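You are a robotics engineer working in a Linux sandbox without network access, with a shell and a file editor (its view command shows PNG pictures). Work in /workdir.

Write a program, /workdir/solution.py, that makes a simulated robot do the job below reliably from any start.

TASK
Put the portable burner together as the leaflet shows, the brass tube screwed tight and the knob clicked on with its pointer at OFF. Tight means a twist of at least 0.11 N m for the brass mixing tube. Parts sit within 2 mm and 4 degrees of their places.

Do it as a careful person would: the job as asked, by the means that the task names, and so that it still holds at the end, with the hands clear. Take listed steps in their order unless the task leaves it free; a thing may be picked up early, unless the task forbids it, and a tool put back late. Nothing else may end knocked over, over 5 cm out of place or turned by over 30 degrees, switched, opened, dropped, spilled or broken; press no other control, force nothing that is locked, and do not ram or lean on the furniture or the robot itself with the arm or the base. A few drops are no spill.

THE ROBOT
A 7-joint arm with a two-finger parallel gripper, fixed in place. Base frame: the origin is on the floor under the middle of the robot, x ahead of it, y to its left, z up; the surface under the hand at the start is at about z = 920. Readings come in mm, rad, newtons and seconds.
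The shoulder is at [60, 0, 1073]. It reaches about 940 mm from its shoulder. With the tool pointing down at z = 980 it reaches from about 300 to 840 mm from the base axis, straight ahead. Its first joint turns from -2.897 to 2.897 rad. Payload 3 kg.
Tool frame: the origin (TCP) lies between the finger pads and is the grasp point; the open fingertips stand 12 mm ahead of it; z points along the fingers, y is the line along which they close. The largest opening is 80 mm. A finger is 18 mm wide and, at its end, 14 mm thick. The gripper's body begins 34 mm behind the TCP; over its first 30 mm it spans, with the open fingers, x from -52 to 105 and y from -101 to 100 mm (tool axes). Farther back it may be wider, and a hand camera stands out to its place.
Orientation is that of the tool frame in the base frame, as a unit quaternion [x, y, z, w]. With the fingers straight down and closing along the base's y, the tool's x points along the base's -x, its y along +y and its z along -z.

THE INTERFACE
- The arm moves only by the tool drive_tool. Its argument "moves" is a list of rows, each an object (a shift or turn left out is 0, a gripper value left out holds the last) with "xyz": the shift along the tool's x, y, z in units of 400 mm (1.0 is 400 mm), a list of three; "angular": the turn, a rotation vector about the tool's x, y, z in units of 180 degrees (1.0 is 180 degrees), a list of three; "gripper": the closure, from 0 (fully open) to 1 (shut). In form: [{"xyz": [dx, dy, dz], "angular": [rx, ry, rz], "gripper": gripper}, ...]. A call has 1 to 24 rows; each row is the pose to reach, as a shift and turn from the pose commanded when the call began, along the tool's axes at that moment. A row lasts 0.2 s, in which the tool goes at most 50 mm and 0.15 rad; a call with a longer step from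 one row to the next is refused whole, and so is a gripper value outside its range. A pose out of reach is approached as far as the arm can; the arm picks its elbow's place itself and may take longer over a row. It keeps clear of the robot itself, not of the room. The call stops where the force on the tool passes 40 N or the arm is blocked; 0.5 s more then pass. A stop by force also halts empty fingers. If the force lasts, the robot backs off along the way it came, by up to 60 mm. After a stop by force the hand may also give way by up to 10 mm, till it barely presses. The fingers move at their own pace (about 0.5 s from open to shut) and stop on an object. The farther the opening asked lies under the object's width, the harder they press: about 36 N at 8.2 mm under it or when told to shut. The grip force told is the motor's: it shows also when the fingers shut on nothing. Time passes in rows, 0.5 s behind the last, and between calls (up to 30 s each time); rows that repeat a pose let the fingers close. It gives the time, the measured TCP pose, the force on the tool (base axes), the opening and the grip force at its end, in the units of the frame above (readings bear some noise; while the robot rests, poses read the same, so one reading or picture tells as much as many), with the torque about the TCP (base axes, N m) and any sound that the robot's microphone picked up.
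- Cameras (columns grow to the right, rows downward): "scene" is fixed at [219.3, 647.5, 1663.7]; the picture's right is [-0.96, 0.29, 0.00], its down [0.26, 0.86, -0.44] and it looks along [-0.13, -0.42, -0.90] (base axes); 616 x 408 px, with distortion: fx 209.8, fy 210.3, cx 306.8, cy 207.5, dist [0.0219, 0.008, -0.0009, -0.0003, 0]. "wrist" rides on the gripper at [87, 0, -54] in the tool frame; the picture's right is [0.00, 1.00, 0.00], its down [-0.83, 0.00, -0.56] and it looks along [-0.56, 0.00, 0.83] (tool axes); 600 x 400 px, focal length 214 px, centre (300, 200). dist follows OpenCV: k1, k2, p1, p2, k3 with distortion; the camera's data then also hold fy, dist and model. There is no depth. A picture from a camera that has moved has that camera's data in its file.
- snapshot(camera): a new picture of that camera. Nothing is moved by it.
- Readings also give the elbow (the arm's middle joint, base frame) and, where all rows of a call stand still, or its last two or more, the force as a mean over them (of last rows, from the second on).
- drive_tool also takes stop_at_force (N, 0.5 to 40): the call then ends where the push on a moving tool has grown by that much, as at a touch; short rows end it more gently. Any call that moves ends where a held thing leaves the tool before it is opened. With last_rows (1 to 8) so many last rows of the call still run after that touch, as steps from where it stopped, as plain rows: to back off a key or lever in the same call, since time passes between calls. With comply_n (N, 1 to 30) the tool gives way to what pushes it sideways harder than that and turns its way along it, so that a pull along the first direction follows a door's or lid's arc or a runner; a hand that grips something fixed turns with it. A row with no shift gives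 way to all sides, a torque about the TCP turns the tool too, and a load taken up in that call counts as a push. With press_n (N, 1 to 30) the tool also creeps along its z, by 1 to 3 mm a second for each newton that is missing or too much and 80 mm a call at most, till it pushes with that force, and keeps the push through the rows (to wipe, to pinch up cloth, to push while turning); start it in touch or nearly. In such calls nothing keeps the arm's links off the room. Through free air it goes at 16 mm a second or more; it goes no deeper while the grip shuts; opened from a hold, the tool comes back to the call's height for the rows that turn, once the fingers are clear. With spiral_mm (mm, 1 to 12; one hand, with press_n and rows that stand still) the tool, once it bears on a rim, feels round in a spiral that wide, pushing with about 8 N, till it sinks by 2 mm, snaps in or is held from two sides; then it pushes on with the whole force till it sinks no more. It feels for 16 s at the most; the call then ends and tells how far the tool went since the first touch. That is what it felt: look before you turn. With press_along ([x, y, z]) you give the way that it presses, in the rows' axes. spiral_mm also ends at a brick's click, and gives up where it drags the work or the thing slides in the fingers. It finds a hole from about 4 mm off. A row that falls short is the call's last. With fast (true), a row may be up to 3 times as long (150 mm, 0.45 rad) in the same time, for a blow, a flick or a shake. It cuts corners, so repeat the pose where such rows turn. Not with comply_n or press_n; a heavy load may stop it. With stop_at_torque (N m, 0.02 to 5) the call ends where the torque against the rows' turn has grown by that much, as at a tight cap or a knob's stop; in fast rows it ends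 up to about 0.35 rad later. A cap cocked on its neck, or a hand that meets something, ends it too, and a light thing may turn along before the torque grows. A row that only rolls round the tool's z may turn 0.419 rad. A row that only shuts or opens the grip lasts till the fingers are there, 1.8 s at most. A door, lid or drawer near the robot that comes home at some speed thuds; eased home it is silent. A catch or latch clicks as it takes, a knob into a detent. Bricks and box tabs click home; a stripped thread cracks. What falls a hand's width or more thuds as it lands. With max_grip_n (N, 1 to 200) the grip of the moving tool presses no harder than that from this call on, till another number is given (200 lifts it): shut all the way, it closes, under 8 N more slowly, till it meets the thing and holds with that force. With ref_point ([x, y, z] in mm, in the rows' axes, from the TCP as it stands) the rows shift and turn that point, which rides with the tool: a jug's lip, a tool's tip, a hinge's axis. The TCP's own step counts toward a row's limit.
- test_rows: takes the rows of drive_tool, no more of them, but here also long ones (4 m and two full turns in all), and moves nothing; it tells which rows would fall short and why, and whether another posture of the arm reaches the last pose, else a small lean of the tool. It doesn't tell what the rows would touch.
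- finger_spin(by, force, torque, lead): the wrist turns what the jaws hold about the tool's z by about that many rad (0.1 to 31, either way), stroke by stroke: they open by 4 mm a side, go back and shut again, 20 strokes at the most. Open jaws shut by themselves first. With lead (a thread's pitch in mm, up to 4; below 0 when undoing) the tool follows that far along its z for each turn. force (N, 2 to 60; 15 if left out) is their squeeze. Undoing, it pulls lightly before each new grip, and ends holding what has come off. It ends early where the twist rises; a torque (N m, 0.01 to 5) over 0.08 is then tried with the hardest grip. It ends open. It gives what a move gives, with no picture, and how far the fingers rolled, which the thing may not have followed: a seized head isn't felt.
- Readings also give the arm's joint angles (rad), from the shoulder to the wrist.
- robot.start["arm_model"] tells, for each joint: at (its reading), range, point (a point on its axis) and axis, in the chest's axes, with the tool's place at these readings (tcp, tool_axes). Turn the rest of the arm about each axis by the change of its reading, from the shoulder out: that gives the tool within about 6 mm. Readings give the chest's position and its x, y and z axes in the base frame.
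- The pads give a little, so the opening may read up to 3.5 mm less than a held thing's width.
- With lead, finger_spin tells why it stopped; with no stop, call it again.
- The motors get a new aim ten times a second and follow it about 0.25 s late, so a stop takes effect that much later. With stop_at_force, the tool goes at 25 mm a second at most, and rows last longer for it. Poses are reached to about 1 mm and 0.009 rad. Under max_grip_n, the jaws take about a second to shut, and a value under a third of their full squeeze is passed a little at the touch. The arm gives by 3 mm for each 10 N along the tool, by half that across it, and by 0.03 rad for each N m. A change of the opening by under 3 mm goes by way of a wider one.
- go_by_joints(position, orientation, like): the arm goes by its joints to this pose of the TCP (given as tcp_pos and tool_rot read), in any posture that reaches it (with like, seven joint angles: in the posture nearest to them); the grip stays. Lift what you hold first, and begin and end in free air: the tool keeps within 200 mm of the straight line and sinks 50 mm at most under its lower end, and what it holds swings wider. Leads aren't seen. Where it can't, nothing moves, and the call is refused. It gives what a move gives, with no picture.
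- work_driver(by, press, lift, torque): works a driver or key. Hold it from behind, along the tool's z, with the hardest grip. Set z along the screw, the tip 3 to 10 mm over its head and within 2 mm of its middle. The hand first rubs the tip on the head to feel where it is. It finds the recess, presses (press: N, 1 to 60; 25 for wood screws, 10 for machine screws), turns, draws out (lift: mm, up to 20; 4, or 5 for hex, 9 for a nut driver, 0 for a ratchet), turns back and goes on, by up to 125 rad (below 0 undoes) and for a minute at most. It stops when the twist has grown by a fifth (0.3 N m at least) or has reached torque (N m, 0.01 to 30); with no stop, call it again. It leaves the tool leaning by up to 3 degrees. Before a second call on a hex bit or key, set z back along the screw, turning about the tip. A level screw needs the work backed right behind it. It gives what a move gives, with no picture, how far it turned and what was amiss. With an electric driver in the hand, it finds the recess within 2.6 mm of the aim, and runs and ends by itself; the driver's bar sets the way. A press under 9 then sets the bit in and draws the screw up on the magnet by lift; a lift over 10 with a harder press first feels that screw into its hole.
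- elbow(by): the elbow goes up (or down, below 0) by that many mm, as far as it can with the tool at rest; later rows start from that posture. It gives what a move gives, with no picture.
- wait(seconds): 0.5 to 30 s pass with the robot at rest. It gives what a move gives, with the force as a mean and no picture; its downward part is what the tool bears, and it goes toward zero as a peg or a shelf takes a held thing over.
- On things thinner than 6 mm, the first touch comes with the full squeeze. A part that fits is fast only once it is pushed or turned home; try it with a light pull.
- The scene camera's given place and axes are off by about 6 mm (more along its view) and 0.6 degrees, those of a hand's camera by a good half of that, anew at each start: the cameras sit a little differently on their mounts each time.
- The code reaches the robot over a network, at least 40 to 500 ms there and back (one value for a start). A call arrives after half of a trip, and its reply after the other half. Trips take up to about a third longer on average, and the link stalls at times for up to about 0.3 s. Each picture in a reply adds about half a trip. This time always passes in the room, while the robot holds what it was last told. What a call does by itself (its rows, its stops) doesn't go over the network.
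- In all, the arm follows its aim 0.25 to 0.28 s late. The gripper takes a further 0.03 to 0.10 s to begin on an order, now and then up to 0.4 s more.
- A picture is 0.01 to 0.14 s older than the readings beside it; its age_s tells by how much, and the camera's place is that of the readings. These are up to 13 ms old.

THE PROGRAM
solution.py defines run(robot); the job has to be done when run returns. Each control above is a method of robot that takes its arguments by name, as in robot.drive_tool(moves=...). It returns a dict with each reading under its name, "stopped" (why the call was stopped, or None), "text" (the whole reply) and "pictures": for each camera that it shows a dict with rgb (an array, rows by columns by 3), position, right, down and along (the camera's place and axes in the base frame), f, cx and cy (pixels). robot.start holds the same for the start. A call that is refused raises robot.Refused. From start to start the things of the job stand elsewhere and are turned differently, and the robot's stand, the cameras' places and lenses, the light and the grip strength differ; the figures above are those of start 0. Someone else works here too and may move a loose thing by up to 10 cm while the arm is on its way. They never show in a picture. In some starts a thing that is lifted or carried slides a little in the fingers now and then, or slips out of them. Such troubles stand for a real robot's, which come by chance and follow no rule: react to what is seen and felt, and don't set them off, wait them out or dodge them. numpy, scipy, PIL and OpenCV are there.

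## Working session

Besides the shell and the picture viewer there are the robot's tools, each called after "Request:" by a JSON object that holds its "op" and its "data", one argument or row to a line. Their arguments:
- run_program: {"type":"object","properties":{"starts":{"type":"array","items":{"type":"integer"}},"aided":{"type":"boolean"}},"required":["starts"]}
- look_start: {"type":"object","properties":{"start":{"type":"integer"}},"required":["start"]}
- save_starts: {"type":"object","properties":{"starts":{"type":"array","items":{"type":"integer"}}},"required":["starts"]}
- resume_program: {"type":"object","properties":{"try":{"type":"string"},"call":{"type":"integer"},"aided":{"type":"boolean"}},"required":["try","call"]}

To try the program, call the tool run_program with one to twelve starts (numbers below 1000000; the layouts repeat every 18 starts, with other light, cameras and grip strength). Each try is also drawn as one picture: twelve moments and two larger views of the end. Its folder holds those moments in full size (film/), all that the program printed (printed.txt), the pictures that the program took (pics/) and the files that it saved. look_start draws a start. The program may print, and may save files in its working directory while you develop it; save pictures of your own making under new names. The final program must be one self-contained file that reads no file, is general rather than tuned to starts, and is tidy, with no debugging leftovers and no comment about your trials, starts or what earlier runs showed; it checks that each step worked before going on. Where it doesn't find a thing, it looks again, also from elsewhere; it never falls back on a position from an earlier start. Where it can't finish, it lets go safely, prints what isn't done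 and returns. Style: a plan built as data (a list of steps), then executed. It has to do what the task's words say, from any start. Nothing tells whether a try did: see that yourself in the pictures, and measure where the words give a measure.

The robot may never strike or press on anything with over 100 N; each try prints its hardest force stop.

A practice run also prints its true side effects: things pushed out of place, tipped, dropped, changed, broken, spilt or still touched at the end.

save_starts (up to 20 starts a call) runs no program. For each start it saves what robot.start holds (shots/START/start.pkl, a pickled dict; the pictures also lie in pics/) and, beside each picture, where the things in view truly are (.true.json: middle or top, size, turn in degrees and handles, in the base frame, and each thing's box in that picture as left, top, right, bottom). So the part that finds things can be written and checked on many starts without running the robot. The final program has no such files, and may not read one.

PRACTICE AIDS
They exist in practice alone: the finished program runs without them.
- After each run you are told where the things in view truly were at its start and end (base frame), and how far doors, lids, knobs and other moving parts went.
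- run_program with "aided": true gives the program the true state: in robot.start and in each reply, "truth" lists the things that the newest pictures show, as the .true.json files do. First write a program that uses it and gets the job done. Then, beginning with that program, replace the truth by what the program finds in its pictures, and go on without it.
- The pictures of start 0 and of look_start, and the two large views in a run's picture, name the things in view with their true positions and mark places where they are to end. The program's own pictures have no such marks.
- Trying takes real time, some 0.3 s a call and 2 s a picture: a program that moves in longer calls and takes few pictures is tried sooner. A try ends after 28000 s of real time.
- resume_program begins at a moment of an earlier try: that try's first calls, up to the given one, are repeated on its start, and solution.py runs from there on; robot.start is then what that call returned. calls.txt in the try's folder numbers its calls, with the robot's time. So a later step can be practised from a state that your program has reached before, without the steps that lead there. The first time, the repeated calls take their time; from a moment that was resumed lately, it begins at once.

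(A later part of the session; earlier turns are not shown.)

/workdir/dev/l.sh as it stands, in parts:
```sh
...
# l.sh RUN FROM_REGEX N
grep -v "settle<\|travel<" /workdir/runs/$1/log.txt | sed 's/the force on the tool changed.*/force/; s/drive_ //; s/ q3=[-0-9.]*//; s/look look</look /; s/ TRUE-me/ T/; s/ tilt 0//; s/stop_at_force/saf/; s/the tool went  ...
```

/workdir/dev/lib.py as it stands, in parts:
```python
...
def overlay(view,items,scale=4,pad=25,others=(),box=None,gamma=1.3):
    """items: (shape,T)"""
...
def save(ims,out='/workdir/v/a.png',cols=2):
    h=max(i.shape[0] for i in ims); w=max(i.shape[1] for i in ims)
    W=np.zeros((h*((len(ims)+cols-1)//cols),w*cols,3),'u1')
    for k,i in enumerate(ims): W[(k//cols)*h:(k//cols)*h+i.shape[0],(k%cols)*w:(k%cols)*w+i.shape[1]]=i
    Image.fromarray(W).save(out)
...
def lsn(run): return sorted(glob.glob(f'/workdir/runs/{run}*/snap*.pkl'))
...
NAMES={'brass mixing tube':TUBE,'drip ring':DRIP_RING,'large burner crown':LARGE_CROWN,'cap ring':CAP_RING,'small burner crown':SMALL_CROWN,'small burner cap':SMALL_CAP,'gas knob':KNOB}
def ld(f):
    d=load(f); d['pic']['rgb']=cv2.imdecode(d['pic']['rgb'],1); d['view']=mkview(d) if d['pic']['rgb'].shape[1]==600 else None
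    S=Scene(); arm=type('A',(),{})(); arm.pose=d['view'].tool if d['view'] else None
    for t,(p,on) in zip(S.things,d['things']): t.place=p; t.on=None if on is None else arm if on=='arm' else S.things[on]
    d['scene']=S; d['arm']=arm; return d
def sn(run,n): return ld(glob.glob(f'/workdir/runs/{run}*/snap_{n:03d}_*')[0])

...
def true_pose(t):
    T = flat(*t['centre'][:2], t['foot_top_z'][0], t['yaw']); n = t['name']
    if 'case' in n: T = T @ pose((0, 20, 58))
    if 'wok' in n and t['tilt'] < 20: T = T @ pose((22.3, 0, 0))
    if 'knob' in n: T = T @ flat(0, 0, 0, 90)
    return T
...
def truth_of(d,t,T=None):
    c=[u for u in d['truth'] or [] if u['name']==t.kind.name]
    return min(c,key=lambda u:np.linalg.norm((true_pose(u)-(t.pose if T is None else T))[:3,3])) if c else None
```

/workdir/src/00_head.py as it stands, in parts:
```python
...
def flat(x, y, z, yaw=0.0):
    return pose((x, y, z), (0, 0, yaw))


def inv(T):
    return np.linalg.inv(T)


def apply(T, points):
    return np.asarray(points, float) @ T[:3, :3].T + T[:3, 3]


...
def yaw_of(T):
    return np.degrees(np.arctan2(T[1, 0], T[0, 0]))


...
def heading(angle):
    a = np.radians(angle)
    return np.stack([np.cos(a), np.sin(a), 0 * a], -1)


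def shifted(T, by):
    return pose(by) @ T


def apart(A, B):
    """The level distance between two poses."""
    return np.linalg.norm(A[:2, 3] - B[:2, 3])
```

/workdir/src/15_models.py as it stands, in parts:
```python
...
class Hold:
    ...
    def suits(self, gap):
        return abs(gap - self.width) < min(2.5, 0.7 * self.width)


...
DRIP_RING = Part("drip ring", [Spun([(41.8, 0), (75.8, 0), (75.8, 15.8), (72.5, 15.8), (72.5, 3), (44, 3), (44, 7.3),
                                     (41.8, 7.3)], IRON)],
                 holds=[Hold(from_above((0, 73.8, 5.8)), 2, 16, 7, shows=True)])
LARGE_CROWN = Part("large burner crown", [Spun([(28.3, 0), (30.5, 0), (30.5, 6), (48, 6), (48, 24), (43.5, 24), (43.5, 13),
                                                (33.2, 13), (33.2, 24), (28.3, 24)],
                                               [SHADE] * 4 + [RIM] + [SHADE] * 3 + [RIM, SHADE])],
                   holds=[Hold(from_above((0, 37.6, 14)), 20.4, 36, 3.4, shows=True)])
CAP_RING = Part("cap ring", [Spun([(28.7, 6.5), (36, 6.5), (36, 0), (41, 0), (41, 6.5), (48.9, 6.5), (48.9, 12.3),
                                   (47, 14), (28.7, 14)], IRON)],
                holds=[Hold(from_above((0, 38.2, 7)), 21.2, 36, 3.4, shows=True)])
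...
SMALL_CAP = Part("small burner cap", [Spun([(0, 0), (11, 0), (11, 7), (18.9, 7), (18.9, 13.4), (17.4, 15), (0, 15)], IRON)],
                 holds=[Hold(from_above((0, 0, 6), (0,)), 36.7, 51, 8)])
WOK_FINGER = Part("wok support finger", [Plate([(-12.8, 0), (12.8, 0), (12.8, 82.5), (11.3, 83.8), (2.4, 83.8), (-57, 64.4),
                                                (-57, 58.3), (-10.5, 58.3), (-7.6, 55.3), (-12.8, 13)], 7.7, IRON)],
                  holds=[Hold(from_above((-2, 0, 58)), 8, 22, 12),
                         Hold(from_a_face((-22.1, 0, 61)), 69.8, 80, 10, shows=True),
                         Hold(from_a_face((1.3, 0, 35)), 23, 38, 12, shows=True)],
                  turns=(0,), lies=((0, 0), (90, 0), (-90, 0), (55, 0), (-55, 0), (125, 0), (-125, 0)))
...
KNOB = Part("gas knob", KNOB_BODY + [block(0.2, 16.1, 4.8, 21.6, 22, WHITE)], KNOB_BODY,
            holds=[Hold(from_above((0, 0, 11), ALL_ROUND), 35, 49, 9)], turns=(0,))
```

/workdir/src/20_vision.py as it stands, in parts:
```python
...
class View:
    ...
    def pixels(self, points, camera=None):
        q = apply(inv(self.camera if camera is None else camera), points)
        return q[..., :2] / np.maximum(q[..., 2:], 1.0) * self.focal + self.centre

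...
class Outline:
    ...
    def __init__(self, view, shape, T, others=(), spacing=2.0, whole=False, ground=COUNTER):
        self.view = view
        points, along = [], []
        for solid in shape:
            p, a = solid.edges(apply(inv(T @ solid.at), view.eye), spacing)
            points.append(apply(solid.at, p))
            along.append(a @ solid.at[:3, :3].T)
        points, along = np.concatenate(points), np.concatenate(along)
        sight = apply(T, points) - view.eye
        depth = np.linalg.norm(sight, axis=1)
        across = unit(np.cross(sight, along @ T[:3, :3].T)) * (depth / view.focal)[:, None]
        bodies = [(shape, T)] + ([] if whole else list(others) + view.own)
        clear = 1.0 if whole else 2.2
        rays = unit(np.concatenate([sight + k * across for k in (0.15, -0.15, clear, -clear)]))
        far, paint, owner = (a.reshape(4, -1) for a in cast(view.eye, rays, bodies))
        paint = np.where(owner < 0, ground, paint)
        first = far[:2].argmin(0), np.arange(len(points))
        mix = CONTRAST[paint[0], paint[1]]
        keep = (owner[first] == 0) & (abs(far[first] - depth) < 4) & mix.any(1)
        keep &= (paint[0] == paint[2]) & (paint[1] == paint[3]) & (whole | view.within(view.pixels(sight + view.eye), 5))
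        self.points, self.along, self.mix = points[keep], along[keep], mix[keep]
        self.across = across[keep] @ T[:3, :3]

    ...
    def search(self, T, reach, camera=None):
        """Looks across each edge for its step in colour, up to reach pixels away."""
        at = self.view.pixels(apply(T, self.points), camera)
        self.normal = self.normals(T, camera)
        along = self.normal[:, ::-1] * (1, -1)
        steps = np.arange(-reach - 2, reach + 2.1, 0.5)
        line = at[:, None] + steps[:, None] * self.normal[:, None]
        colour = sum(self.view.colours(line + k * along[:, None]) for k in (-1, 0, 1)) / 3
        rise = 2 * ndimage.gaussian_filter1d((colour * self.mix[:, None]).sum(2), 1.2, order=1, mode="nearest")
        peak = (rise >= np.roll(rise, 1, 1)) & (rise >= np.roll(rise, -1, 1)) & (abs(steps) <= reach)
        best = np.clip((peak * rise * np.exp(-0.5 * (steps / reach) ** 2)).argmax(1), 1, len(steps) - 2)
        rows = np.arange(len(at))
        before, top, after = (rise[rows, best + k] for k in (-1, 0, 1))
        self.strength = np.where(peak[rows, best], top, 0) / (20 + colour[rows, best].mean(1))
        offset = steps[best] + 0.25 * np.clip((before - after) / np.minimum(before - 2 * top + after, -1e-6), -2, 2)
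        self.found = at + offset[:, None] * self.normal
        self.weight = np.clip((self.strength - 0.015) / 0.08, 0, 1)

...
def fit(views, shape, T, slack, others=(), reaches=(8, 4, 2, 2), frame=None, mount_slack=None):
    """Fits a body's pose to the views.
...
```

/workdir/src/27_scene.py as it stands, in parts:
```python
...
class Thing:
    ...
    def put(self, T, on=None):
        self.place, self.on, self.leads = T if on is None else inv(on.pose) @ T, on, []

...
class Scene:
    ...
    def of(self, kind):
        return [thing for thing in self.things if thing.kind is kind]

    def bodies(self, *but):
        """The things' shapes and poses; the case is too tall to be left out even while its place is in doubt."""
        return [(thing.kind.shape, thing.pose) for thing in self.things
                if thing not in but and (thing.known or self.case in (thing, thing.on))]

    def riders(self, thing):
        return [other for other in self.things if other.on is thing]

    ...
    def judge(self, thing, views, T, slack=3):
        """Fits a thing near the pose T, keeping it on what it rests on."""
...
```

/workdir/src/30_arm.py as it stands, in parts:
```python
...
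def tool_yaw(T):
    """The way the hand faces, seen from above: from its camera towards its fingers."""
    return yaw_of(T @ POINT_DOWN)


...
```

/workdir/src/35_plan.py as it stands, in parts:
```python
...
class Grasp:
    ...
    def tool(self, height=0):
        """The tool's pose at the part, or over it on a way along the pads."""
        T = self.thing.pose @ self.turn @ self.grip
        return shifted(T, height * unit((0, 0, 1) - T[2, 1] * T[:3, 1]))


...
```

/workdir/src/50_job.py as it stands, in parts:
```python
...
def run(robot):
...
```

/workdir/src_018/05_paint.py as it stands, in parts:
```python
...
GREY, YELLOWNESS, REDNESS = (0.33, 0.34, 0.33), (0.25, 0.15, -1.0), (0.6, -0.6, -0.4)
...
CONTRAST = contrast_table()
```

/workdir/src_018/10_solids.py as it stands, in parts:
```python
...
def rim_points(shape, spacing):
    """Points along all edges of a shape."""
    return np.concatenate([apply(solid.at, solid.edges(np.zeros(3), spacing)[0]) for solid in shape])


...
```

```bash
cd /workdir; for s in 8 39 41 50 51 57 58 59 61 63 66 71; do echo "--- $s"; grep "SEATED" runs/019_start$s/log.txt | sed 's/ cpu.*//; s/SEATED//; s/TRUE-me/T/; s/ yaw.*//' | tr -s ' ' | awk '{k=$1 $2 $3; c[k]++; if (c[k]<=3 && k !~ /wok/) print}' | cut -c1-130; done 2>&1 | grep -v "brass\|drip" | head -120
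```

```text
--- 8
 large burner crown [1. 0.6 0.7] r[-0.6 -0.4 0. ] share 0.85/335 right True views 1 T [0.1 1.2 0. ]
 cap ring [ 1.7 0.6 -0.1] r[-0.2 -4.5 -0.1] share 0.27/22 right False views 1 T [ 1.4 -0.3 0. ]
 cap ring [2. 0.4 3.6] r[ 0.3 -1. -0. ] share 0.36/107 right False views 2 T [ 1.3 -0.3 0. ]
 cap ring [-0.5 1.6 0.2] r[ 0.3 -0.5 0. ] share 0.41/149 right True views 3 T [ 1.3 -0.2 0. ]
 cap ring [0.4 1.5 0. ] r[ 0.6 -4.6 0. ] share 0.45/194 right False views 4 T [ 1.4 -0.1 0. ]
 small burner crown [1.8 0.4 0.1] r[ 0.2 -4.9 0.1] share 0.59/69 right False views 1 T [ 0.5 -0.3 0. ]
 small burner crown [ 1.8 -0.5 0.1] r[ 0.4 -4.8 0.1] share 0.64/113 right False views 2 T [ 0.4 -0.3 0. ]
 small burner crown [ 2.2 -0.4 0. ] r[ 0.6 -4.9 0.2] share 0.64/149 right False views 3 T [ 0.4 -0.2 0. ]
--- 39
 large burner crown [0.3 0.4 0.3] r[ 0. 0.2 -0. ] share 0.90/344 right True views 1 T [ 0.4 -0.9 0. ]
 cap ring [-0.2 0.8 0. ] r[-0.1 0.2 -0. ] share 0.66/38 right True views 1 T [0.9 0. 0. ]
 small burner crown [ 2.5 -0.4 -0.1] r[-0. -4.6 -0.1] share 0.83/71 right False views 1 T [-0.3 1.1 0. ]
 small burner crown [ 2.8 -0.7 -0.1] r[-0.4 -4.8 -0.2] share 0.85/114 right False views 2 T [-0.2 1.1 0. ]
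 small burner crown [ 3.1 -0.5 -0.2] r[ 0.2 -5. -0.3] share 0.85/156 right False views 3 T [-0.2 1.2 0. ]
 small burner cap [ 0.2 -1. 0. ] r[ 0.2 -0. 0. ] share 1.00/16 right True views 1 T [0.7 0. 0. ]
 small burner cap [ 0.2 -0.9 0. ] r[0.1 0.1 0. ] share 1.00/32 right True views 2 T [0.8 0.2 0. ]
 small burner cap [ 1.4 -1. 0.2] r[ 0.1 -4.6 0. ] share 1.00/50 right False views 3 T [0.8 0.2 0. ]
 gas knob [-0. -0.4 -0. ] r[-0.6 -0. -0.7] share 0.71/99 right True views 1 T [-0.1 -0.2 0. ]
 gas knob [-0.2 0. 0.1] r[ 0. -0.1 -0.1] share 0.99/84 right True views 1 T [-0. 0.5 0. ]
--- 41
 large burner crown [-0. 0.9 0.6] r[-0.4 -0. 0. ] share 0.85/347 right True views 1 T [0.2 0.6 0. ]
 cap ring [ 0.2 -0.1 0. ] r[-0.2 -0.2 -0. ] share 0.62/37 right True views 1 T [0.3 0.6 0. ]
 small burner crown [ 1.4 -0.4 -0.1] r[-0.3 -5.1 -0.2] share 0.80/70 right False views 1 T [ 0.2 -0.4 0. ]
 small burner crown [ 1.6 -0.4 -0.1] r[-0.2 -5.4 -0.2] share 0.80/115 right False views 2 T [ 0.2 -0.4 0. ]
 small burner crown [ 1.8 -0.3 -0.1] r[ 0.1 -5.4 -0.3] share 0.76/152 right False views 3 T [ 0.2 -0.3 0. ]
--- 50
 large burner crown [-0.2 1. 0.2] r[ 0.2 0.2 -0. ] share 0.92/345 right True views 1 T [ 0.7 -0.9 0. ]
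 cap ring [0.2 0.4 0. ] r[-0.1 -0. -0. ] share 0.65/37 right True views 1 T [-0.5 0.2 0. ]
 small burner crown [ 1.1 -0.1 -0. ] r[ 0. -4.9 0.1] share 0.69/70 right False views 1 T [-0.7 -0.6 0. ]
 small burner crown [ 1.4 -0. 0. ] r[ 0.3 -5.2 0.2] share 0.74/112 right False views 2 T [-0.5 -0.5 0. ]
 small burner crown [ 1.8 -0.4 -0.2] r[-0.2 -5.3 -0.1] share 0.72/153 right False views 3 T [-0.5 -0.4 0. ]
--- 51
 large burner crown [-0.1 1. 0.6] r[-0.3 0. -0. ] share 0.80/342 right True views 1 T [-0.5 0.2 0. ]
 cap ring [-0.3 0.2 -0. ] r[ 0.1 -0.1 -0. ] share 0.59/32 right True views 1 T [-0.6 0.4 0. ]
 cap ring [-0.2 0.2 -0. ] r[ 0.2 -0.1 -0. ] share 0.35/55 right True views 2 T [-0.6 0.5 0. ]
 cap ring [-0.2 0.2 -0. ] r[ 0.2 -0.1 -0. ] share 0.24/85 right True views 3 T [-0.6 0.6 0. ]
 cap ring [-1.3 -2.2 -0.3] r[ 2.7 -1.9 0.9] share 0.39/177 right False views 4 T [-0.7 0.5 0. ]
 small burner crown [ 1.1 -0.3 0. ] r[-0.1 -0.3 -0. ] share 0.81/69 right True views 1 T [0.2 0.7 0. ]
 small burner cap [-0.2 0.5 -0. ] r[-0.1 0. -0. ] share 0.94/16 right True views 1 T [0.3 0.5 0. ]
 small burner cap [1. 0.4 0. ] r[-0.1 -4.8 -0. ] share 0.94/33 right False views 2 T [0.4 0.5 0. ]
 small burner cap [1. 0.4 0. ] r[-0.1 -4.8 -0. ] share 0.92/51 right False views 3 T [0.4 0.5 0. ]
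 gas knob [-1. 0.4 -0.1] r[ 0.8 -0.1 -0.7] share 0.85/101 right True views 1 T [-0.3 0.4 0. ]
 gas knob [-0.2 0.1 0.1] r[ 0. -0.1 -0.3] share 0.99/84 right True views 1 T [-0.2 1.2 0. ]
--- 57
 large burner crown [-0.3 0.5 0.7] r[ 0.1 0.4 -0. ] share 0.88/345 right True views 1 T [ 0.8 -0.1 0. ]
 cap ring [ 0.5 0.5 -0. ] r[-0.1 0.1 -0. ] share 0.56/34 right True views 1 T [ 1. -1.2 0. ]
 cap ring [ 0.5 0.3 -0. ] r[-0.2 0.1 -0. ] share 0.34/58 right True views 2 T [ 0.7 -1.1 0. ]
 cap ring [ 0.4 0.8 -0. ] r[-0.2 0.2 -0. ] share 0.23/86 right True views 3 T [ 0.8 -1.1 0. ]
 cap ring [1. 1.6 0. ] r[ 0.7 -4.9 0.2] share 0.36/177 right False views 4 T [ 0.7 -1. 0. ]
 small burner crown [ 0.1 0.4 -0. ] r[ 0.1 0. -0. ] share 0.65/72 right True views 1 T [-0.2 -1.1 0. ]
 small burner cap [-2.3 -0.4 3.9] r[ 0.1 -0.7 -0. ] share 1.00/17 right False views 1 T [ 0.8 -0.2 0. ]
 small burner cap [ 0.4 -0.4 0.1] r[0. 0.1 0. ] share 1.00/31 right True views 2 T [ 0.8 -0.1 0. ]
 small burner cap [ 0.3 -0.4 0.1] r[0. 0.2 0. ] share 0.92/50 right True views 3 T [ 0.7 -0.1 0. ]
 gas knob [ 0.2 -0.8 -0.1] r[ 0.3 -5. -0.1] share 0.85/98 right False views 1 T [ 0. -0.6 0. ]
 gas knob [ 1. -0.3 -0.1] r[-0.1 -4.4 -0.2] share 0.88/180 right False views 2 T [-0.2 0. 0. ]
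 gas knob [-0.1 -0.1 0.4] r[ 0.4 -0.7 -0.1] share 0.86/272 right True views 3 T [-0.2 0. 0. ]
 gas knob [ 1.2 -0. 0.1] r[ 0. -4.8 -0. ] share 0.99/84 right False views 1 T [0. 0.1 0. ]
 gas knob [-0.3 0. 0.3] r[ 0. -0.4 0.5] share 0.94/176 right True views 2 T [0. 0.2 0. ]
--- 58
 large burner crown [-0.1 0.6 0.6] r[ 0.1 0.4 -0. ] share 0.92/343 right True views 1 T [ 0.2 -0.5 0. ]
 cap ring [ 0.1 -0.3 0.1] r[ 0.3 0.1 -0. ] share 0.87/54 right True views 1 T [-0.7 -1.5 0. ]
 small burner crown [-3.1 -0.2 3.8] r[ 0.3 -0.6 -0. ] share 0.66/74 right False views 1 T [-0.1 -0.3 0. ]
 small burner crown [ 1.8 -0.8 0.1] r[ 0.4 -5.2 0.1] share 0.71/106 right False views 2 T [-0.1 -0.3 0. ]
 small burner crown [ 2.1 -1. -0. ] r[ 0.6 -5.3 0.2] share 0.76/144 right False views 3 T [-0.1 -0.3 0. ]
--- 59
 large burner crown [-0.9 0.3 0.5] r[-0.3 -0. -0. ] share 0.84/346 right True views 1 T [-0.4 -0.7 0. ]
 cap ring [-1.2 -0.5 -0. ] r[-0.3 -0.1 -0. ] share 0.55/40 right True views 1 T [-0.6 -1.8 0. ]
 small burner crown [ 2.6 -0.1 0.1] r[-0.1 -4.7 -0. ] share 0.73/70 right False views 1 T [0.7 0.4 0. ]
 small burner crown [ 2.7 -0.1 0.1] r[ 0.3 -4.8 0.1] share 0.76/112 right False views 2 T [0.8 0.3 0. ]
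 small burner crown [ 3. -0.1 -0.1] r[ 0.4 -5. 0.1] share 0.76/156 right False views 3 T [0.7 0.3 0. ]
--- 61
 large burner crown [0.3 0.6 0.2] r[ 0.1 0.4 -0. ] share 0.92/343 right True views 1 T [-0.2 -1.1 0. ]
 cap ring [ 0.4 -0.4 0. ] r[-0.2 -0.1 -0. ] share 0.54/35 right True views 1 T [-0.2 -0.1 0. ]
 cap ring [ 0.3 -0.4 0. ] r[-0.2 -0.1 -0. ] share 0.35/55 right True views 2 T [-0.3 -0.1 0. ]
 cap ring [ 0.3 -0.4 0. ] r[-0.2 -0.1 -0. ] share 0.26/85 right True views 3 T [-0.2 -0.2 0. ]
 cap ring [-0.7 -2.7 -0.3] r[ 3. -2.3 0.9] share 0.38/219 right False views 4 T [-0.3 -0.2 0. ]
 small burner crown [ 1.3 -0.5 -0. ] r[ 0.5 -5. 0.1] share 0.87/53 right False views 1 T [-0.3 -0.5 0. ]
 small burner crown [ 1.4 -0.4 -0. ] r[ 0.7 -5.3 0.2] share 0.86/96 right False views 2 T [-0.3 -0.4 0. ]
 small burner crown [ 1.6 -0.4 -0.1] r[ 0.8 -5.3 0.2] share 0.84/135 right False views 3 T [-0.3 -0.3 0. ]
--- 63
 large burner crown [-0.2 0.2 0.6] r[-0.4 -0. -0. ] share 0.81/345 right True views 1 T [-0.2 0.5 0. ]
 cap ring [ 0.6 0.4 -0. ] r[-0. 0.3 0. ] share 0.56/36 right True views 1 T [ 1.1 -0.8 0. ]
 cap ring [-0.5 0.8 0. ] r[-0.1 -0.4 0. ] share 0.36/59 right True views 2 T [ 1.1 -0.7 0. ]
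 cap ring [-0.5 0.8 0. ] r[-0.3 -0.6 -0. ] share 0.36/111 right True views 3 T [ 1. -0.6 0. ]
 cap ring [-0.4 1. 0. ] r[-0.7 -0.6 0. ] share 0.47/209 right True views 4 T [ 1. -0.7 0. ]
 small burner crown [ 1.2 -0.2 -0.1] r[-0.1 -5.2 -0.1] share 0.76/70 right False views 1 T [ 0. -0.6 0. ]
 small burner crown [ 1.3 -0.3 -0.1] r[-0. -5.4 -0.1] share 0.75/115 right False views 2 T [-0. -0.7 0. ]
 small burner crown [ 1.6 -0.1 -0.1] r[ 0.6 -5.3 0. ] share 0.77/154 right False views 3 T [-0.1 -0.7 0. ]
 small burner cap [0.5 0.3 0. ] r[-0.1 0.1 0. ] share 0.94/16 right True views 1 T [-0.2 0.4 0. ]
 small burner cap [1.9 0.2 0.1] r[-0. -4.6 -0. ] share 0.94/33 right False views 2 T [-0.2 0.3 0. ]
 small burner cap [1.8 0.2 0.1] r[-0. -4.5 -0. ] share 0.94/50 right False views 3 T [-0.2 0.4 0. ]
 gas knob [ 0.3 -0.1 -0. ] r[-0.1 -0. 0.1] share 0.88/99 right True views 1 T [-0.2 -0.3 0. ]
 gas knob [-0.2 0.1 0.1] r[ 0. -0.2 0.2] share 1.00/84 right True views 1 T [-0. -0. 0.]
--- 66
 large burner crown [0.2 0.5 0.2] r[ 0.1 0.2 -0. ] share 0.92/342 right True views 1 T [ 0.9 -0.4 0. ]
 cap ring [-0.1 -0.1 -0. ] r[ 0. 0. -0.] share 0.68/34 right True views 1 T [-0.4 -0.6 0. ]
 cap ring [ 0. -0.3 0. ] r[-0. 0. -0.] share 0.41/59 right True views 2 T [-0.2 -0.4 0. ]
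 cap ring [ 0.1 -0.2 0. ] r[-0. 0. -0.] share 0.33/86 right True views 3 T [-0.2 -0.4 0. ]
 cap ring [ 0. -0.3 0. ] r[ 0. 0. -0.] share 0.25/117 right True views 4 T [-0.2 -0.5 0. ]
--- 71
 large burner crown [-0. 0.5 0.4] r[-0.3 0.1 -0. ] share 0.82/342 right True views 1 T [-0.1 0.7 0. ]
 cap ring [-0.3 -0.5 0.1] r[-0.6 0.3 0. ] share 0.65/34 right True views 1 T [-0.1 0.6 0. ]
 cap ring [2. 2.2 3.8] r[ 0.7 -1. 0. ] share 0.60/83 right False views 2 T [0. 0.7 0. ]
 cap ring [2. 2.1 3.7] r[ 0.9 -0.9 0. ] share 0.48/109 right False views 3 T [-0.1 0.7 0. ]
 cap ring [-0.7 0.2 0.1] r[-1.2 -0.1 0. ] share 0.40/121 right True views 4 T [0. 0.6 0. ]
 small burner crown [ 1.8 -0.4 -0. ] r[ 0.6 -5. 0.1] share 0.76/70 right False views 1 T [ 0.1 -0.3 0. ]
 small burner crown [ 1.8 -0.3 -0. ] r[ 0.8 -5.3 0.1] share 0.82/113 right False views 2 T [ 0.1 -0.3 0. ]
 small burner crown [ 2. -0.2 -0.1] r[ 0.8 -5.3 0. ] share 0.76/157 right False views 3 T [-0. -0.2 0. ]
```

```bash
cd /workdir && grep -n "SEATED cap" -B1 runs/019_start66/log.txt | grep look; grep -n "SEATED cap" -B2 runs/019_start66/log.txt | grep " look" ; for s in 50 61 71 58 63 8; do echo "--- $s"; grep -B7 -m2 "SETBACK.*\(not where\|didn't close\|doesn't fit\|doesn't go\)" runs/019_start$s/log.txt | sed 's/drive_ //; s/ q3=[-0-9.]*//; s/TRUE-me/T/' | tr -s ' ' | cut -c1-190; done
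```

```text
161-100 look fit_part<advance
165-102 look look_at<check_seats
169-104 look look_at<check_seats
173-106 look look_at<check_seats
--- 50
 judge finger rest [ 587.3 -281.9] moved 0.5 share 0.69/203 T [-0.3 -0.1 0. ] yaw -0 tilt 0
 judge gas knob [ 407.8 -331.2] moved 0.0 share 0.00/0 T [-0.8 1.2 0. ] yaw -107 tilt 0
 judge small burner cap [ 441.1 -175.3] moved 1.5 share 0.41/63 T [0.9 2.3 0. ] yaw -160 tilt 0
 grasp cost 11.3 lean 10 wrist 135 width 36.7
235 687.7 pick_up<fit_part n7 p=[ 441.9 -175.3 978.4] F=[-0.8 -0.1 -0.2] gap=51.0 
236 look pick_up<fit_part
 judge small burner cap [ 442.6 -173.7] moved 0.8 share 0.24/72 T [-0.6 0.7 0. ] yaw -160 tilt 0
SETBACK ('it is not where it was',)
--
 judge finger rest [ 587.5 -281.9] moved 0.6 share 0.67/205 T [-0.5 -0.1 0. ] yaw -0 tilt 0
 judge gas knob [ 407.8 -331.2] moved 0.0 share 0.00/0 T [-0.8 1.2 0. ] yaw -110 tilt 0
 judge small burner cap [ 442.2 -173.9] moved 0.2 share 0.31/64 T [-0.2 0.9 0. ] yaw -160 tilt 0
 grasp cost 11.3 lean 10 wrist 135 width 36.7
246 731.0 pick_up<fit_part n7 p=[ 443.9 -176.3 979.7] F=[ 0.3 -0.3 -0.4] gap=51.0 
247 look pick_up<fit_part
 judge small burner cap [ 442.5 -173.3] moved 0.8 share 0.25/72 T [-0.5 0.3 0. ] yaw -160 tilt 0
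SETBACK ('it is not where it was',)
--- 61
 45 look pick_up<fit_part
 judge drip ring [458.1 233.2] moved 0.5 share 0.72/221 T [-1.1 -0.2 0. ] yaw 74 tilt 0
 46 234.7 pick_up<fit_part n5 p=[386.1 252.2 958. ] F=[-0.7 -0.1 -0.4] gap=16.2 
 47 236.7 pick_up<fit_part n7 {'stop_at_force': 6} p=[385.6 252.2 937.2] F=[ 0.4 -0.4 0.3] gap=16.2 
 48 237.7 settle<pick_up n2 p=[385.7 250.5 937. ] F=[-0.3 0.3 -0.2] gap=16.2 
 49 238.5 open_to<pick_up n1 p=[385.5 250.4 937. ] F=[1. 0.3 0.7] gap=3.4 
 50 239.5 open_to<pick_up n1 p=[385.5 250.4 937. ] F=[-0.1 0.2 0.1] gap=16.3 
SETBACK ("the fingers didn't close on it",)
--- 71
 40 223.3 pick_up<fit_part n7 p=[382.5 164.1 977.7] F=[ 0. 0. -0.7] gap=16.0 
 41 look pick_up<fit_part
 judge drip ring [451.9 136.5] moved 1.4 share 0.62/221 T [-0.9 0.5 0. ] yaw -1 tilt 0
 42 225.2 pick_up<fit_part n5 p=[382.7 163.3 958. ] F=[ 0.5 -0.5 -0.1] gap=16.0 
 43 227.2 pick_up<fit_part n7 {'stop_at_force': 6} p=[382.7 163.1 937.8] F=[0.2 0.2 0.3] gap=16.0 
 44 228.3 open_to<pick_up n1 p=[382.7 163. 937.8] F=[0.3 0.1 0.4] gap=3.6 
 45 229.5 open_to<pick_up n1 p=[382.7 163. 937.8] F=[ 0.6 -0.5 -0.5] gap=16.3 
SETBACK ("the fingers didn't close on it",)
--
 51 255.9 pick_up<fit_part n7 p=[383.7 163.7 977.8] F=[0.1 0. 0.6] gap=16.3 
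 52 look pick_up<fit_part
 judge drip ring [453.3 137.5] moved 0.7 share 0.64/220 T [-1.3 -0.5 0. ] yaw 0 tilt 0
 53 258.2 pick_up<fit_part n5 p=[385. 164.1 958.4] F=[-0.3 0. -0.4] gap=16.3 
 54 260.2 pick_up<fit_part n7 {'stop_at_force': 6} p=[384.6 163.8 938. ] F=[-0.5 -0.6 -0.3] gap=16.3 
 55 261.0 open_to<pick_up n1 p=[384.6 163.7 938.1] F=[-0.1 -0.3 0.4] gap=3.7 
 56 262.0 open_to<pick_up n1 p=[384.6 163.7 938.1] F=[-0.4 0.3 0.3] gap=16.1 
SETBACK ("the fingers didn't close on it",)
--- 58
 3 look calibrate<survey
 4 15.9 calibrate<survey n10 p=[ 457.8 457.2 1089.9] F=[ 0. 0.3 -0.3] gap=80.2 
 5 look calibrate<survey
 6 20.3 calibrate<survey n17 p=[ 459.3 456.6 1090.3] F=[ 1. -0.3 0. ] gap=80.2 
 7 look calibrate<survey
 8 24.6 calibrate<survey n17 p=[ 458.6 456.4 1089.8] F=[-0.7 0.7 -0.3] gap=80.2 
 9 look calibrate<survey
SETBACK ("the case doesn't fit its pictures",)
--- 63
 hold [ 5.7 -73.2 17.6] lean [ 0.2 -0.4] fit 0.77/100/1 T [ 0.7 -0.2 -1.5] yaw -168 tilt 0
 miss [ 0.2 -0.3 8.5] turn [ 0.1 -0.1 -0.2]
 68 282.7 press<set_down n3 {'press_n': 7, 'spiral_mm': 3} p=[543.6 44. 995.5] F=[ 0.8 -0.6 -1. ] gap=1.6 the tool went since the first touch: [-1.5, -0.2, -7.8] | stopped in row 3: it sank 
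 69 look check_hold<set_down
 hold [ 5.7 -73.2 17.6] lean [ 0.2 -0.4] fit 0.71/98/1 T [-0. 0.1 -2.7] yaw -168 tilt 1
 miss [-1.2 -0.6 2.7] turn [-0.8 -1.4 -0.3]
 70 285.2 draw_up<set_down n6 {'stop_at_force': 12} p=[ 543.7 44.3 1015.2] F=[ 0.5 0.2 -1.1] gap=1.6 
SETBACK ("it doesn't go into its place",)
--
126 look approach<pick_up
 judge cap ring [527.7 622.6] moved 0.3 share 0.83/210 T [0.3 0.4 0. ] yaw 77 tilt 0
 grasp cost 9.0 lean 0 wrist 42 width 21.2
127 412.4 pick_up<fit_part n7 p=[488.2 619.1 980.8] F=[-0.4 -0.2 -0.7] gap=36.5 
128 look pick_up<fit_part
 MOVED cap ring [528.0, 623.0, 927.0] -> [521.0, 541.0, 927.0] yaw -16.0 -16.0 tilt 0
 judge cap ring [527. 622.8] moved 0.4 share 0.01/208 T [ -6. -81.8 0. ] yaw 77 tilt 0
SETBACK ('it is not where it was',)
--- 8
165 540.0 set_down<fit_part n14 {'stop_at_force': 4} p=[ 594.7 57.1 1042.4] F=[ 1.1 0. -0.7] gap=32.6 stopped in row 6: the force on the tool changed by as much as was asked; the commanded p
 miss [ 0.6 0. 11.2] turn [-0.1 -0.1 0. ]
166 542.8 press<set_down n8 {'press_n': 7} p=[ 595.2 56.8 1033.2] F=[0.5 2.1 5. ] gap=32.6 
 miss [ 1.2 -0.2 2. ] turn [ 0.1 -0.3 -0. ]
167 554.1 press<set_down n3 {'press_n': 7, 'spiral_mm': 3} p=[ 594.1 56.7 1033.3] F=[1.7 1.3 0.6] gap=32.6 the tool went since the first touch: [-1.0, 0.1, -0.2] | stopped in row 3: it sank 
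 miss [-0.3 -0.7 2.1] turn [-0.6 0.4 -0.1]
168 556.4 draw_up<set_down n6 {'stop_at_force': 12} p=[ 594.6 55.7 1054.3] F=[-0.4 0.5 -1.1] gap=32.6 
SETBACK ("it doesn't go into its place",)
```

```bash
cd /workdir && cat > dev/e19.py <<'E'
exec(open('/workdir/dev/lib.py').read())
ims=[]
for n in (234,236):
    f=[f for f in lsn('019_start50') if int(f.split('snap_')[1][:3])<=n][-1]; d=ld(f); S=d['scene']; t=S.of(SMALL_CAP)[0]
    ims.append(overlay(d['view'],[(t.kind.shape,true_pose(truth_of(d,t)))],scale=420,others=S.bodies(t)))
for n in (100,102,104,106):
    d=sn('019_start66',n); S=d['scene']; t=S.of(CAP_RING)[0]
    v=d['view']; P=v.pixels(apply(t.pose,rim_points(t.kind.shape,5))); box=np.r_[np.maximum(P.min(0)-25,0),P.max(0)+25].astype(int)
    ims.append(overlay(v,[(t.kind.shape,t.pose)],scale=420,others=S.bodies(t),box=box))
save(ims,cols=3)
E
python3 dev/e19.py
```

```text
(no output)
```

View /workdir/v/a.png

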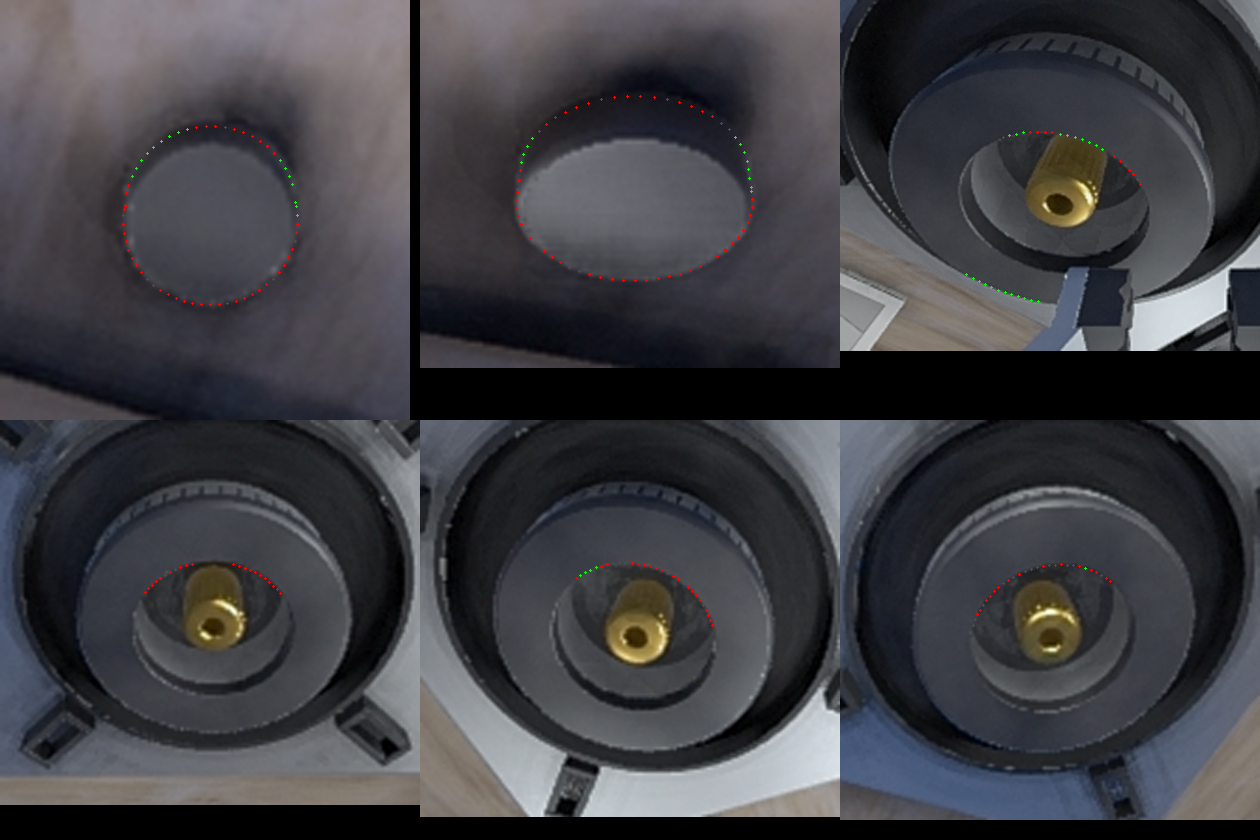

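```bash
cd /workdir && cat > dev/t_hover.py <<'E'
exec(open('/workdir/dev/lib.py').read())
import inspect as _i, textwrap, collections
src=open('/workdir/src/20_vision.py').read()
VAR=sys.argv[1]
if VAR.startswith('abs'):
    k=float(VAR[3:]); a="        peak = (rise >="
    exec(src.replace(a,f"        rise = np.maximum(rise, -{k} * rise)\n"+a))
def job(f):
    d=ld(f); v=d['view']; S=d['scene']
    if v is None or not d['truth']: return
    c=[t for t in S.things if isinstance(t.kind,Part) and t.known and t.on is not S.case and t.kind is not WOK_FINGER]
    if not c: return
    def dist(t):
        r={DRIP_RING:74,LARGE_CROWN:38,CAP_RING:38}.get(t.kind,0); return abs(apart(t.pose,v.tool)-r)
    t=min(c,key=dist)
    if dist(t)>15 or v.tool[2,3]>1000: return
    tr=truth_of(d,t)
    if tr is None: return
    T=true_pose(tr); r=S.judge(t,[v],t.pose)
    if apart(T,t.pose)>10: return (t.kind.name,'gone',f,r.share)
    ab=[]
    for ang in (0,120,240):
        P=shifted(t.pose,(25 if dist(t)==apart(t.pose,v.tool) else 15)*heading(ang+yaw_of(v.tool))*1.0); ab.append(S.judge(t,[v],P).share)
    return (t.kind.name,'ok',f,r.share,apart(r.pose,T),max(ab),(inv(flat(0,0,0,tool_yaw(v.tool)))@(r.pose-T))[:2,3])
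from multiprocessing import Pool
fs=[f for f in sorted(glob.glob('/workdir/runs/01[789]*/snap*pick_up*.pkl')) if 'approach' not in f]
with Pool(2) as p: R=[r for r in p.map(job,fs,8) if r]
print(VAR)
for n in NAMES:
    r=[x for x in R if x[0]==n and x[1]=='ok']; sh=np.array([x[3] for x in r]); e=np.array([x[4] for x in r]); ab=np.array([x[5] for x in r])
    print(f"{n:19s} n={len(r):3d} share min {np.sort(sh)[:3]} med {np.median(sh):.2f} err rms {np.sqrt((e**2).mean()):.2f} max {e.max():.2f} bias {np.mean([x[6] for x in r],0)} absent med {np.median(ab):.2f} max {ab.max():.2f} gone",[round(float(x[3]),2) for x in R if x[0]==n and x[1]=='gone'])
E
export OMP_NUM_THREADS=1 OPENBLAS_NUM_THREADS=1; time python3 dev/t_hover.py base; python3 dev/t_hover.py abs0.5;
```

```text
base
brass mixing tube   n= 31 share min [0.52 0.56 0.57] med 0.64 err rms 0.85 max 1.70 bias [0.57 0.  ] absent med 0.12 max 0.22 gone [0.0]
drip ring           n= 48 share min [0.41 0.44 0.48] med 0.61 err rms 1.11 max 1.81 bias [ 0.31 -0.89] absent med 0.17 max 0.31 gone [0.03, 0.07]
large burner crown  n= 26 share min [0.78 0.79 0.81] med 0.87 err rms 0.60 max 1.40 bias [0.21 0.17] absent med 0.20 max 0.24 gone []
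cap ring            n= 28 share min [0.68 0.69 0.71] med 0.77 err rms 0.65 max 1.38 bias [ 0.21 -0.  ] absent med 0.14 max 0.21 gone [0.06, 0.01]
small burner crown  n= 26 share min [0.53 0.64 0.66] med 0.84 err rms 0.75 max 1.55 bias [ 0.25 -0.33] absent med 0.10 max 0.26 gone []
small burner cap    n= 33 share min [0.18 0.2  0.23] med 0.55 err rms 0.66 max 1.14 bias [-0.26 -0.15] absent med 0.11 max 0.25 gone []
gas knob            n= 20 share min [0.85 0.85 0.86] med 0.96 err rms 0.61 max 0.94 bias [0.15 0.15] absent med 0.11 max 0.20 gone []
abs0.5
brass mixing tube   n= 31 share min [0.65 0.66 0.67] med 0.78 err rms 0.85 max 1.74 bias [ 0.59 -0.02] absent med 0.20 max 0.28 gone [0.0]
drip ring           n= 48 share min [0.41 0.45 0.5 ] med 0.62 err rms 1.09 max 1.75 bias [ 0.26 -0.87] absent med 0.25 max 0.33 gone [0.07, 0.1]
large burner crown  n= 26 share min [0.78 0.79 0.81] med 0.87 err rms 0.60 max 1.40 bias [0.21 0.17] absent med 0.26 max 0.30 gone []
cap ring            n= 28 share min [0.78 0.8  0.81] med 0.87 err rms 0.64 max 1.36 bias [ 0.2  -0.01] absent med 0.14 max 0.20 gone [0.04, 0.01]
small burner crown  n= 26 share min [0.53 0.64 0.65] med 0.84 err rms 0.76 max 1.55 bias [ 0.25 -0.33] absent med 0.13 max 0.26 gone []
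small burner cap    n= 33 share min [0.53 0.54 0.56] med 0.68 err rms 0.53 max 1.39 bias [-0.08 -0.04] absent med 0.12 max 0.25 gone []
gas knob            n= 20 share min [0.85 0.85 0.86] med 0.96 err rms 0.61 max 0.94 bias [0.15 0.15] absent med 0.12 max 0.21 gone []
real	0m55.228s
user	1m46.579s
sys	0m0.294s
```

```bash
cd /workdir && python3 - <<'E'
def sub(f,a,b):
    s=open(f).read(); assert s.count(a)==1,(f,a,s.count(a)); open(f,'w').write(s.replace(a,b))
sub('src/20_vision.py','''        peak = (rise >= np.roll''','''        rise = np.maximum(rise, -0.5 * rise)    # a gleam can reverse a step
        peak = (rise >= np.roll''')
sub('src/20_vision.py','''        mix = CONTRAST[paint[0], paint[1]]
''','''        lighter = np.subtract(owner[0] == 0, owner[1] == 0, dtype=int) * (paint[0] == paint[1])
        mix = CONTRAST[paint[0], paint[1]] + np.outer(lighter, GREY)    # of two things alike, the nearer is better lit
''')
sub('src/15_models.py','''        return abs(gap - self.width) < min(2.5, 0.7 * self.width)''','''        return max(0.6, self.width - 2.5) < gap < self.width + 2.5''')
E
cat > dev/t_seat.py <<'E'
exec(open('/workdir/dev/lib.py').read())
def job(run):
    out=[]; prev=None; seen=set()
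    for f in sorted(glob.glob(run+'/snap*')):
        if 'fit_part' not in f.split('snap_')[1].split('-')[0] and 'look-fit_part' not in f and 'look-carry_out' not in f: continue
        d=ld(f); v=d['view']; S=d['scene']
        if v is None or not d['truth']: continue
        c=[t for t in S.riders(S.case) if t.kind not in seen]
        if len(c)!=1 or c[0].kind is WOK_FINGER: seen|={t.kind for t in c}; continue
        t=c[0]; seen.add(t.kind); tr=truth_of(d,t); ct=[u for u in d['truth'] if 'case' in u['name']]
        if tr is None or not ct: continue
        cf=S.judge(S.case,[v],S.case.pose); mv=apart(cf.pose,S.case.pose); S.case.put(cf.pose)
        sl=[2,2,0,0,0,3 if t.kind is KNOB else 0]
        g=lambda T,v=v: fit([v],t.kind.shape,T,sl,S.bodies(t),(5,3,2,2))
        r=g(t.pose); toff=(true_pose(tr)-true_pose(ct[0]))[:3,3]-(t.pose-S.case.pose)[:3,3]
        off=(r.pose-t.pose)[:3,3]; R=inv(flat(0,0,0,tool_yaw(v.tool)))[:3,:3]
        ab=g(t.pose,prev) if prev is not None and t.kind is not KNOB else None
        up=g(shifted(t.pose,(0,0,-6)))
        out.append((t.kind.name,run[-8:],r.share,r.count,(R@off)[:2],(R@(off-toff))[:2],ab.share if ab else 0,np.linalg.norm((up.pose-t.pose)[:2,3]),up.share,cf.share,mv))
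        prev=v
    return out
from multiprocessing import Pool
with Pool(2) as p: R=sum(p.map(job,sorted(glob.glob('/workdir/runs/01[789]*')),1),[])
for n in NAMES:
    r=[x for x in R if x[0]==n]; A=lambda k: np.array([x[k] for x in r])
    print(f"{n:19s} n={len(r)} share {np.sort(A(2))[:3]} count>={A(3).min()} off mean {A(4).mean(0)} sd {A(4).std(0)} top {np.sort(np.linalg.norm(A(4),axis=1))[-4:]} err mean {A(5).mean(0)} sd {A(5).std(0)}\n     absent {np.sort(A(6))[-3:]} raised off {np.sort(A(7))[:3]} share {np.median(A(8)):.2f} case share {A(9).min():.2f} moved {np.sort(A(10))[-3:]}")
E
export OMP_NUM_THREADS=1 OPENBLAS_NUM_THREADS=1; ls runs/018_start36 | grep snap | sed 's/snap_..._//' | sort | uniq -c;  ls runs/019_start57 | grep snap | sed 's/snap_..._//' | sort | uniq -c; time python3 dev/t_seat.py
```

```text
     13 look-approach.pkl
     20 look-bring_over.pkl
      7 look-centre.pkl
      1 look-click_on.pkl
     11 look-fit_part.pkl
     13 look-pick_up.pkl
      1 look-run.pkl
     43 look-set_down.pkl
      1 look-sight_case.pkl
      7 look-survey.pkl
     13 approach-pick_up.pkl
      1 bring_over-put_aside.pkl
     11 bring_over-set_down.pkl
      4 calibrate-survey.pkl
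      2 centre-fit_part.pkl
      3 check_hold-set_down.pkl
      7 fit_part-advance.pkl
     15 look_at-check_seats.pkl
      1 look_at-find.pkl
     11 pick_up-fit_part.pkl
      1 pick_up-turn_round.pkl
      1 sight_case-survey.pkl
      3 survey-persist.pkl
brass mixing tube   n=29 share [0.7  0.72 0.73] count>=78 off mean [0.78 0.03] sd [0.21 0.14] top [0.99 1.05 1.15 1.24] err mean [ 0.87 -0.6 ] sd [0.51 0.74]
     absent [0 0 0] raised off [0.37 0.48 0.48] share 0.59 case share 0.83 moved [0.73 0.74 0.95]
drip ring           n=26 share [0.5  0.52 0.53] count>=127 off mean [ 0.04 -0.39] sd [0.36 0.49] top [0.98 1.   1.22 1.49] err mean [ 0.65 -1.02] sd [0.5  0.58]
     absent [0.26 0.29 0.3 ] raised off [0.33 0.38 0.43] share 0.39 case share 0.70 moved [0.63 0.79 0.85]
large burner crown  n=25 share [0.61 0.64 0.64] count>=337 off mean [0.09 0.2 ] sd [0.42 0.68] top [1.21 1.28 1.44 1.53] err mean [ 0.92 -0.23] sd [0.4  0.37]
     absent [0.25 0.26 0.27] raised off [0.48 0.54 0.55] share 0.36 case share 0.83 moved [1.51 1.55 1.64]
cap ring            n=24 share [0.61 0.63 0.66] count>=93 off mean [ 0.18 -0.18] sd [0.65 0.45] top [1.23 1.3  1.33 1.99] err mean [ 0.96 -0.82] sd [0.51 0.68]
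     absent [0.29 0.29 0.33] raised off [0.28 0.33 0.56] share 0.15 case share 0.88 moved [0.59 0.59 0.79]
small burner crown  n=23 share [0.42 0.45 0.45] count>=50 off mean [ 0.35 -0.22] sd [0.48 0.3 ] top [0.94 1.2  1.43 1.7 ] err mean [ 1.59 -0.65] sd [0.56 0.44]
     absent [0.26 0.32 0.33] raised off [0.34 0.36 0.74] share 0.46 case share 0.89 moved [0.33 0.35 0.4 ]
small burner cap    n=15 share [0.55 0.56 0.61] count>=47 off mean [0.16 0.05] sd [0.88 0.52] top [1.   1.32 1.8  1.83] err mean [ 0.87 -0.39] sd [0.51 0.34]
     absent [0.37 0.38 0.4 ] raised off [0.05 0.18 0.21] share 0.24 case share 0.89 moved [0.48 0.5  0.57]
gas knob            n=11 share [0.75 0.75 0.77] count>=105 off mean [-0.07 -0.06] sd [0.61 0.11] top [0.6  0.89 1.08 1.2 ] err mean [0.79 0.04] sd [0.88 0.42]
     absent [0 0 0] raised off [0.06 0.1  0.12] share 0.55 case share 0.86 moved [0.38 0.5  0.69]
real	0m42.632s
user	1m22.026s
sys	0m0.496s
```

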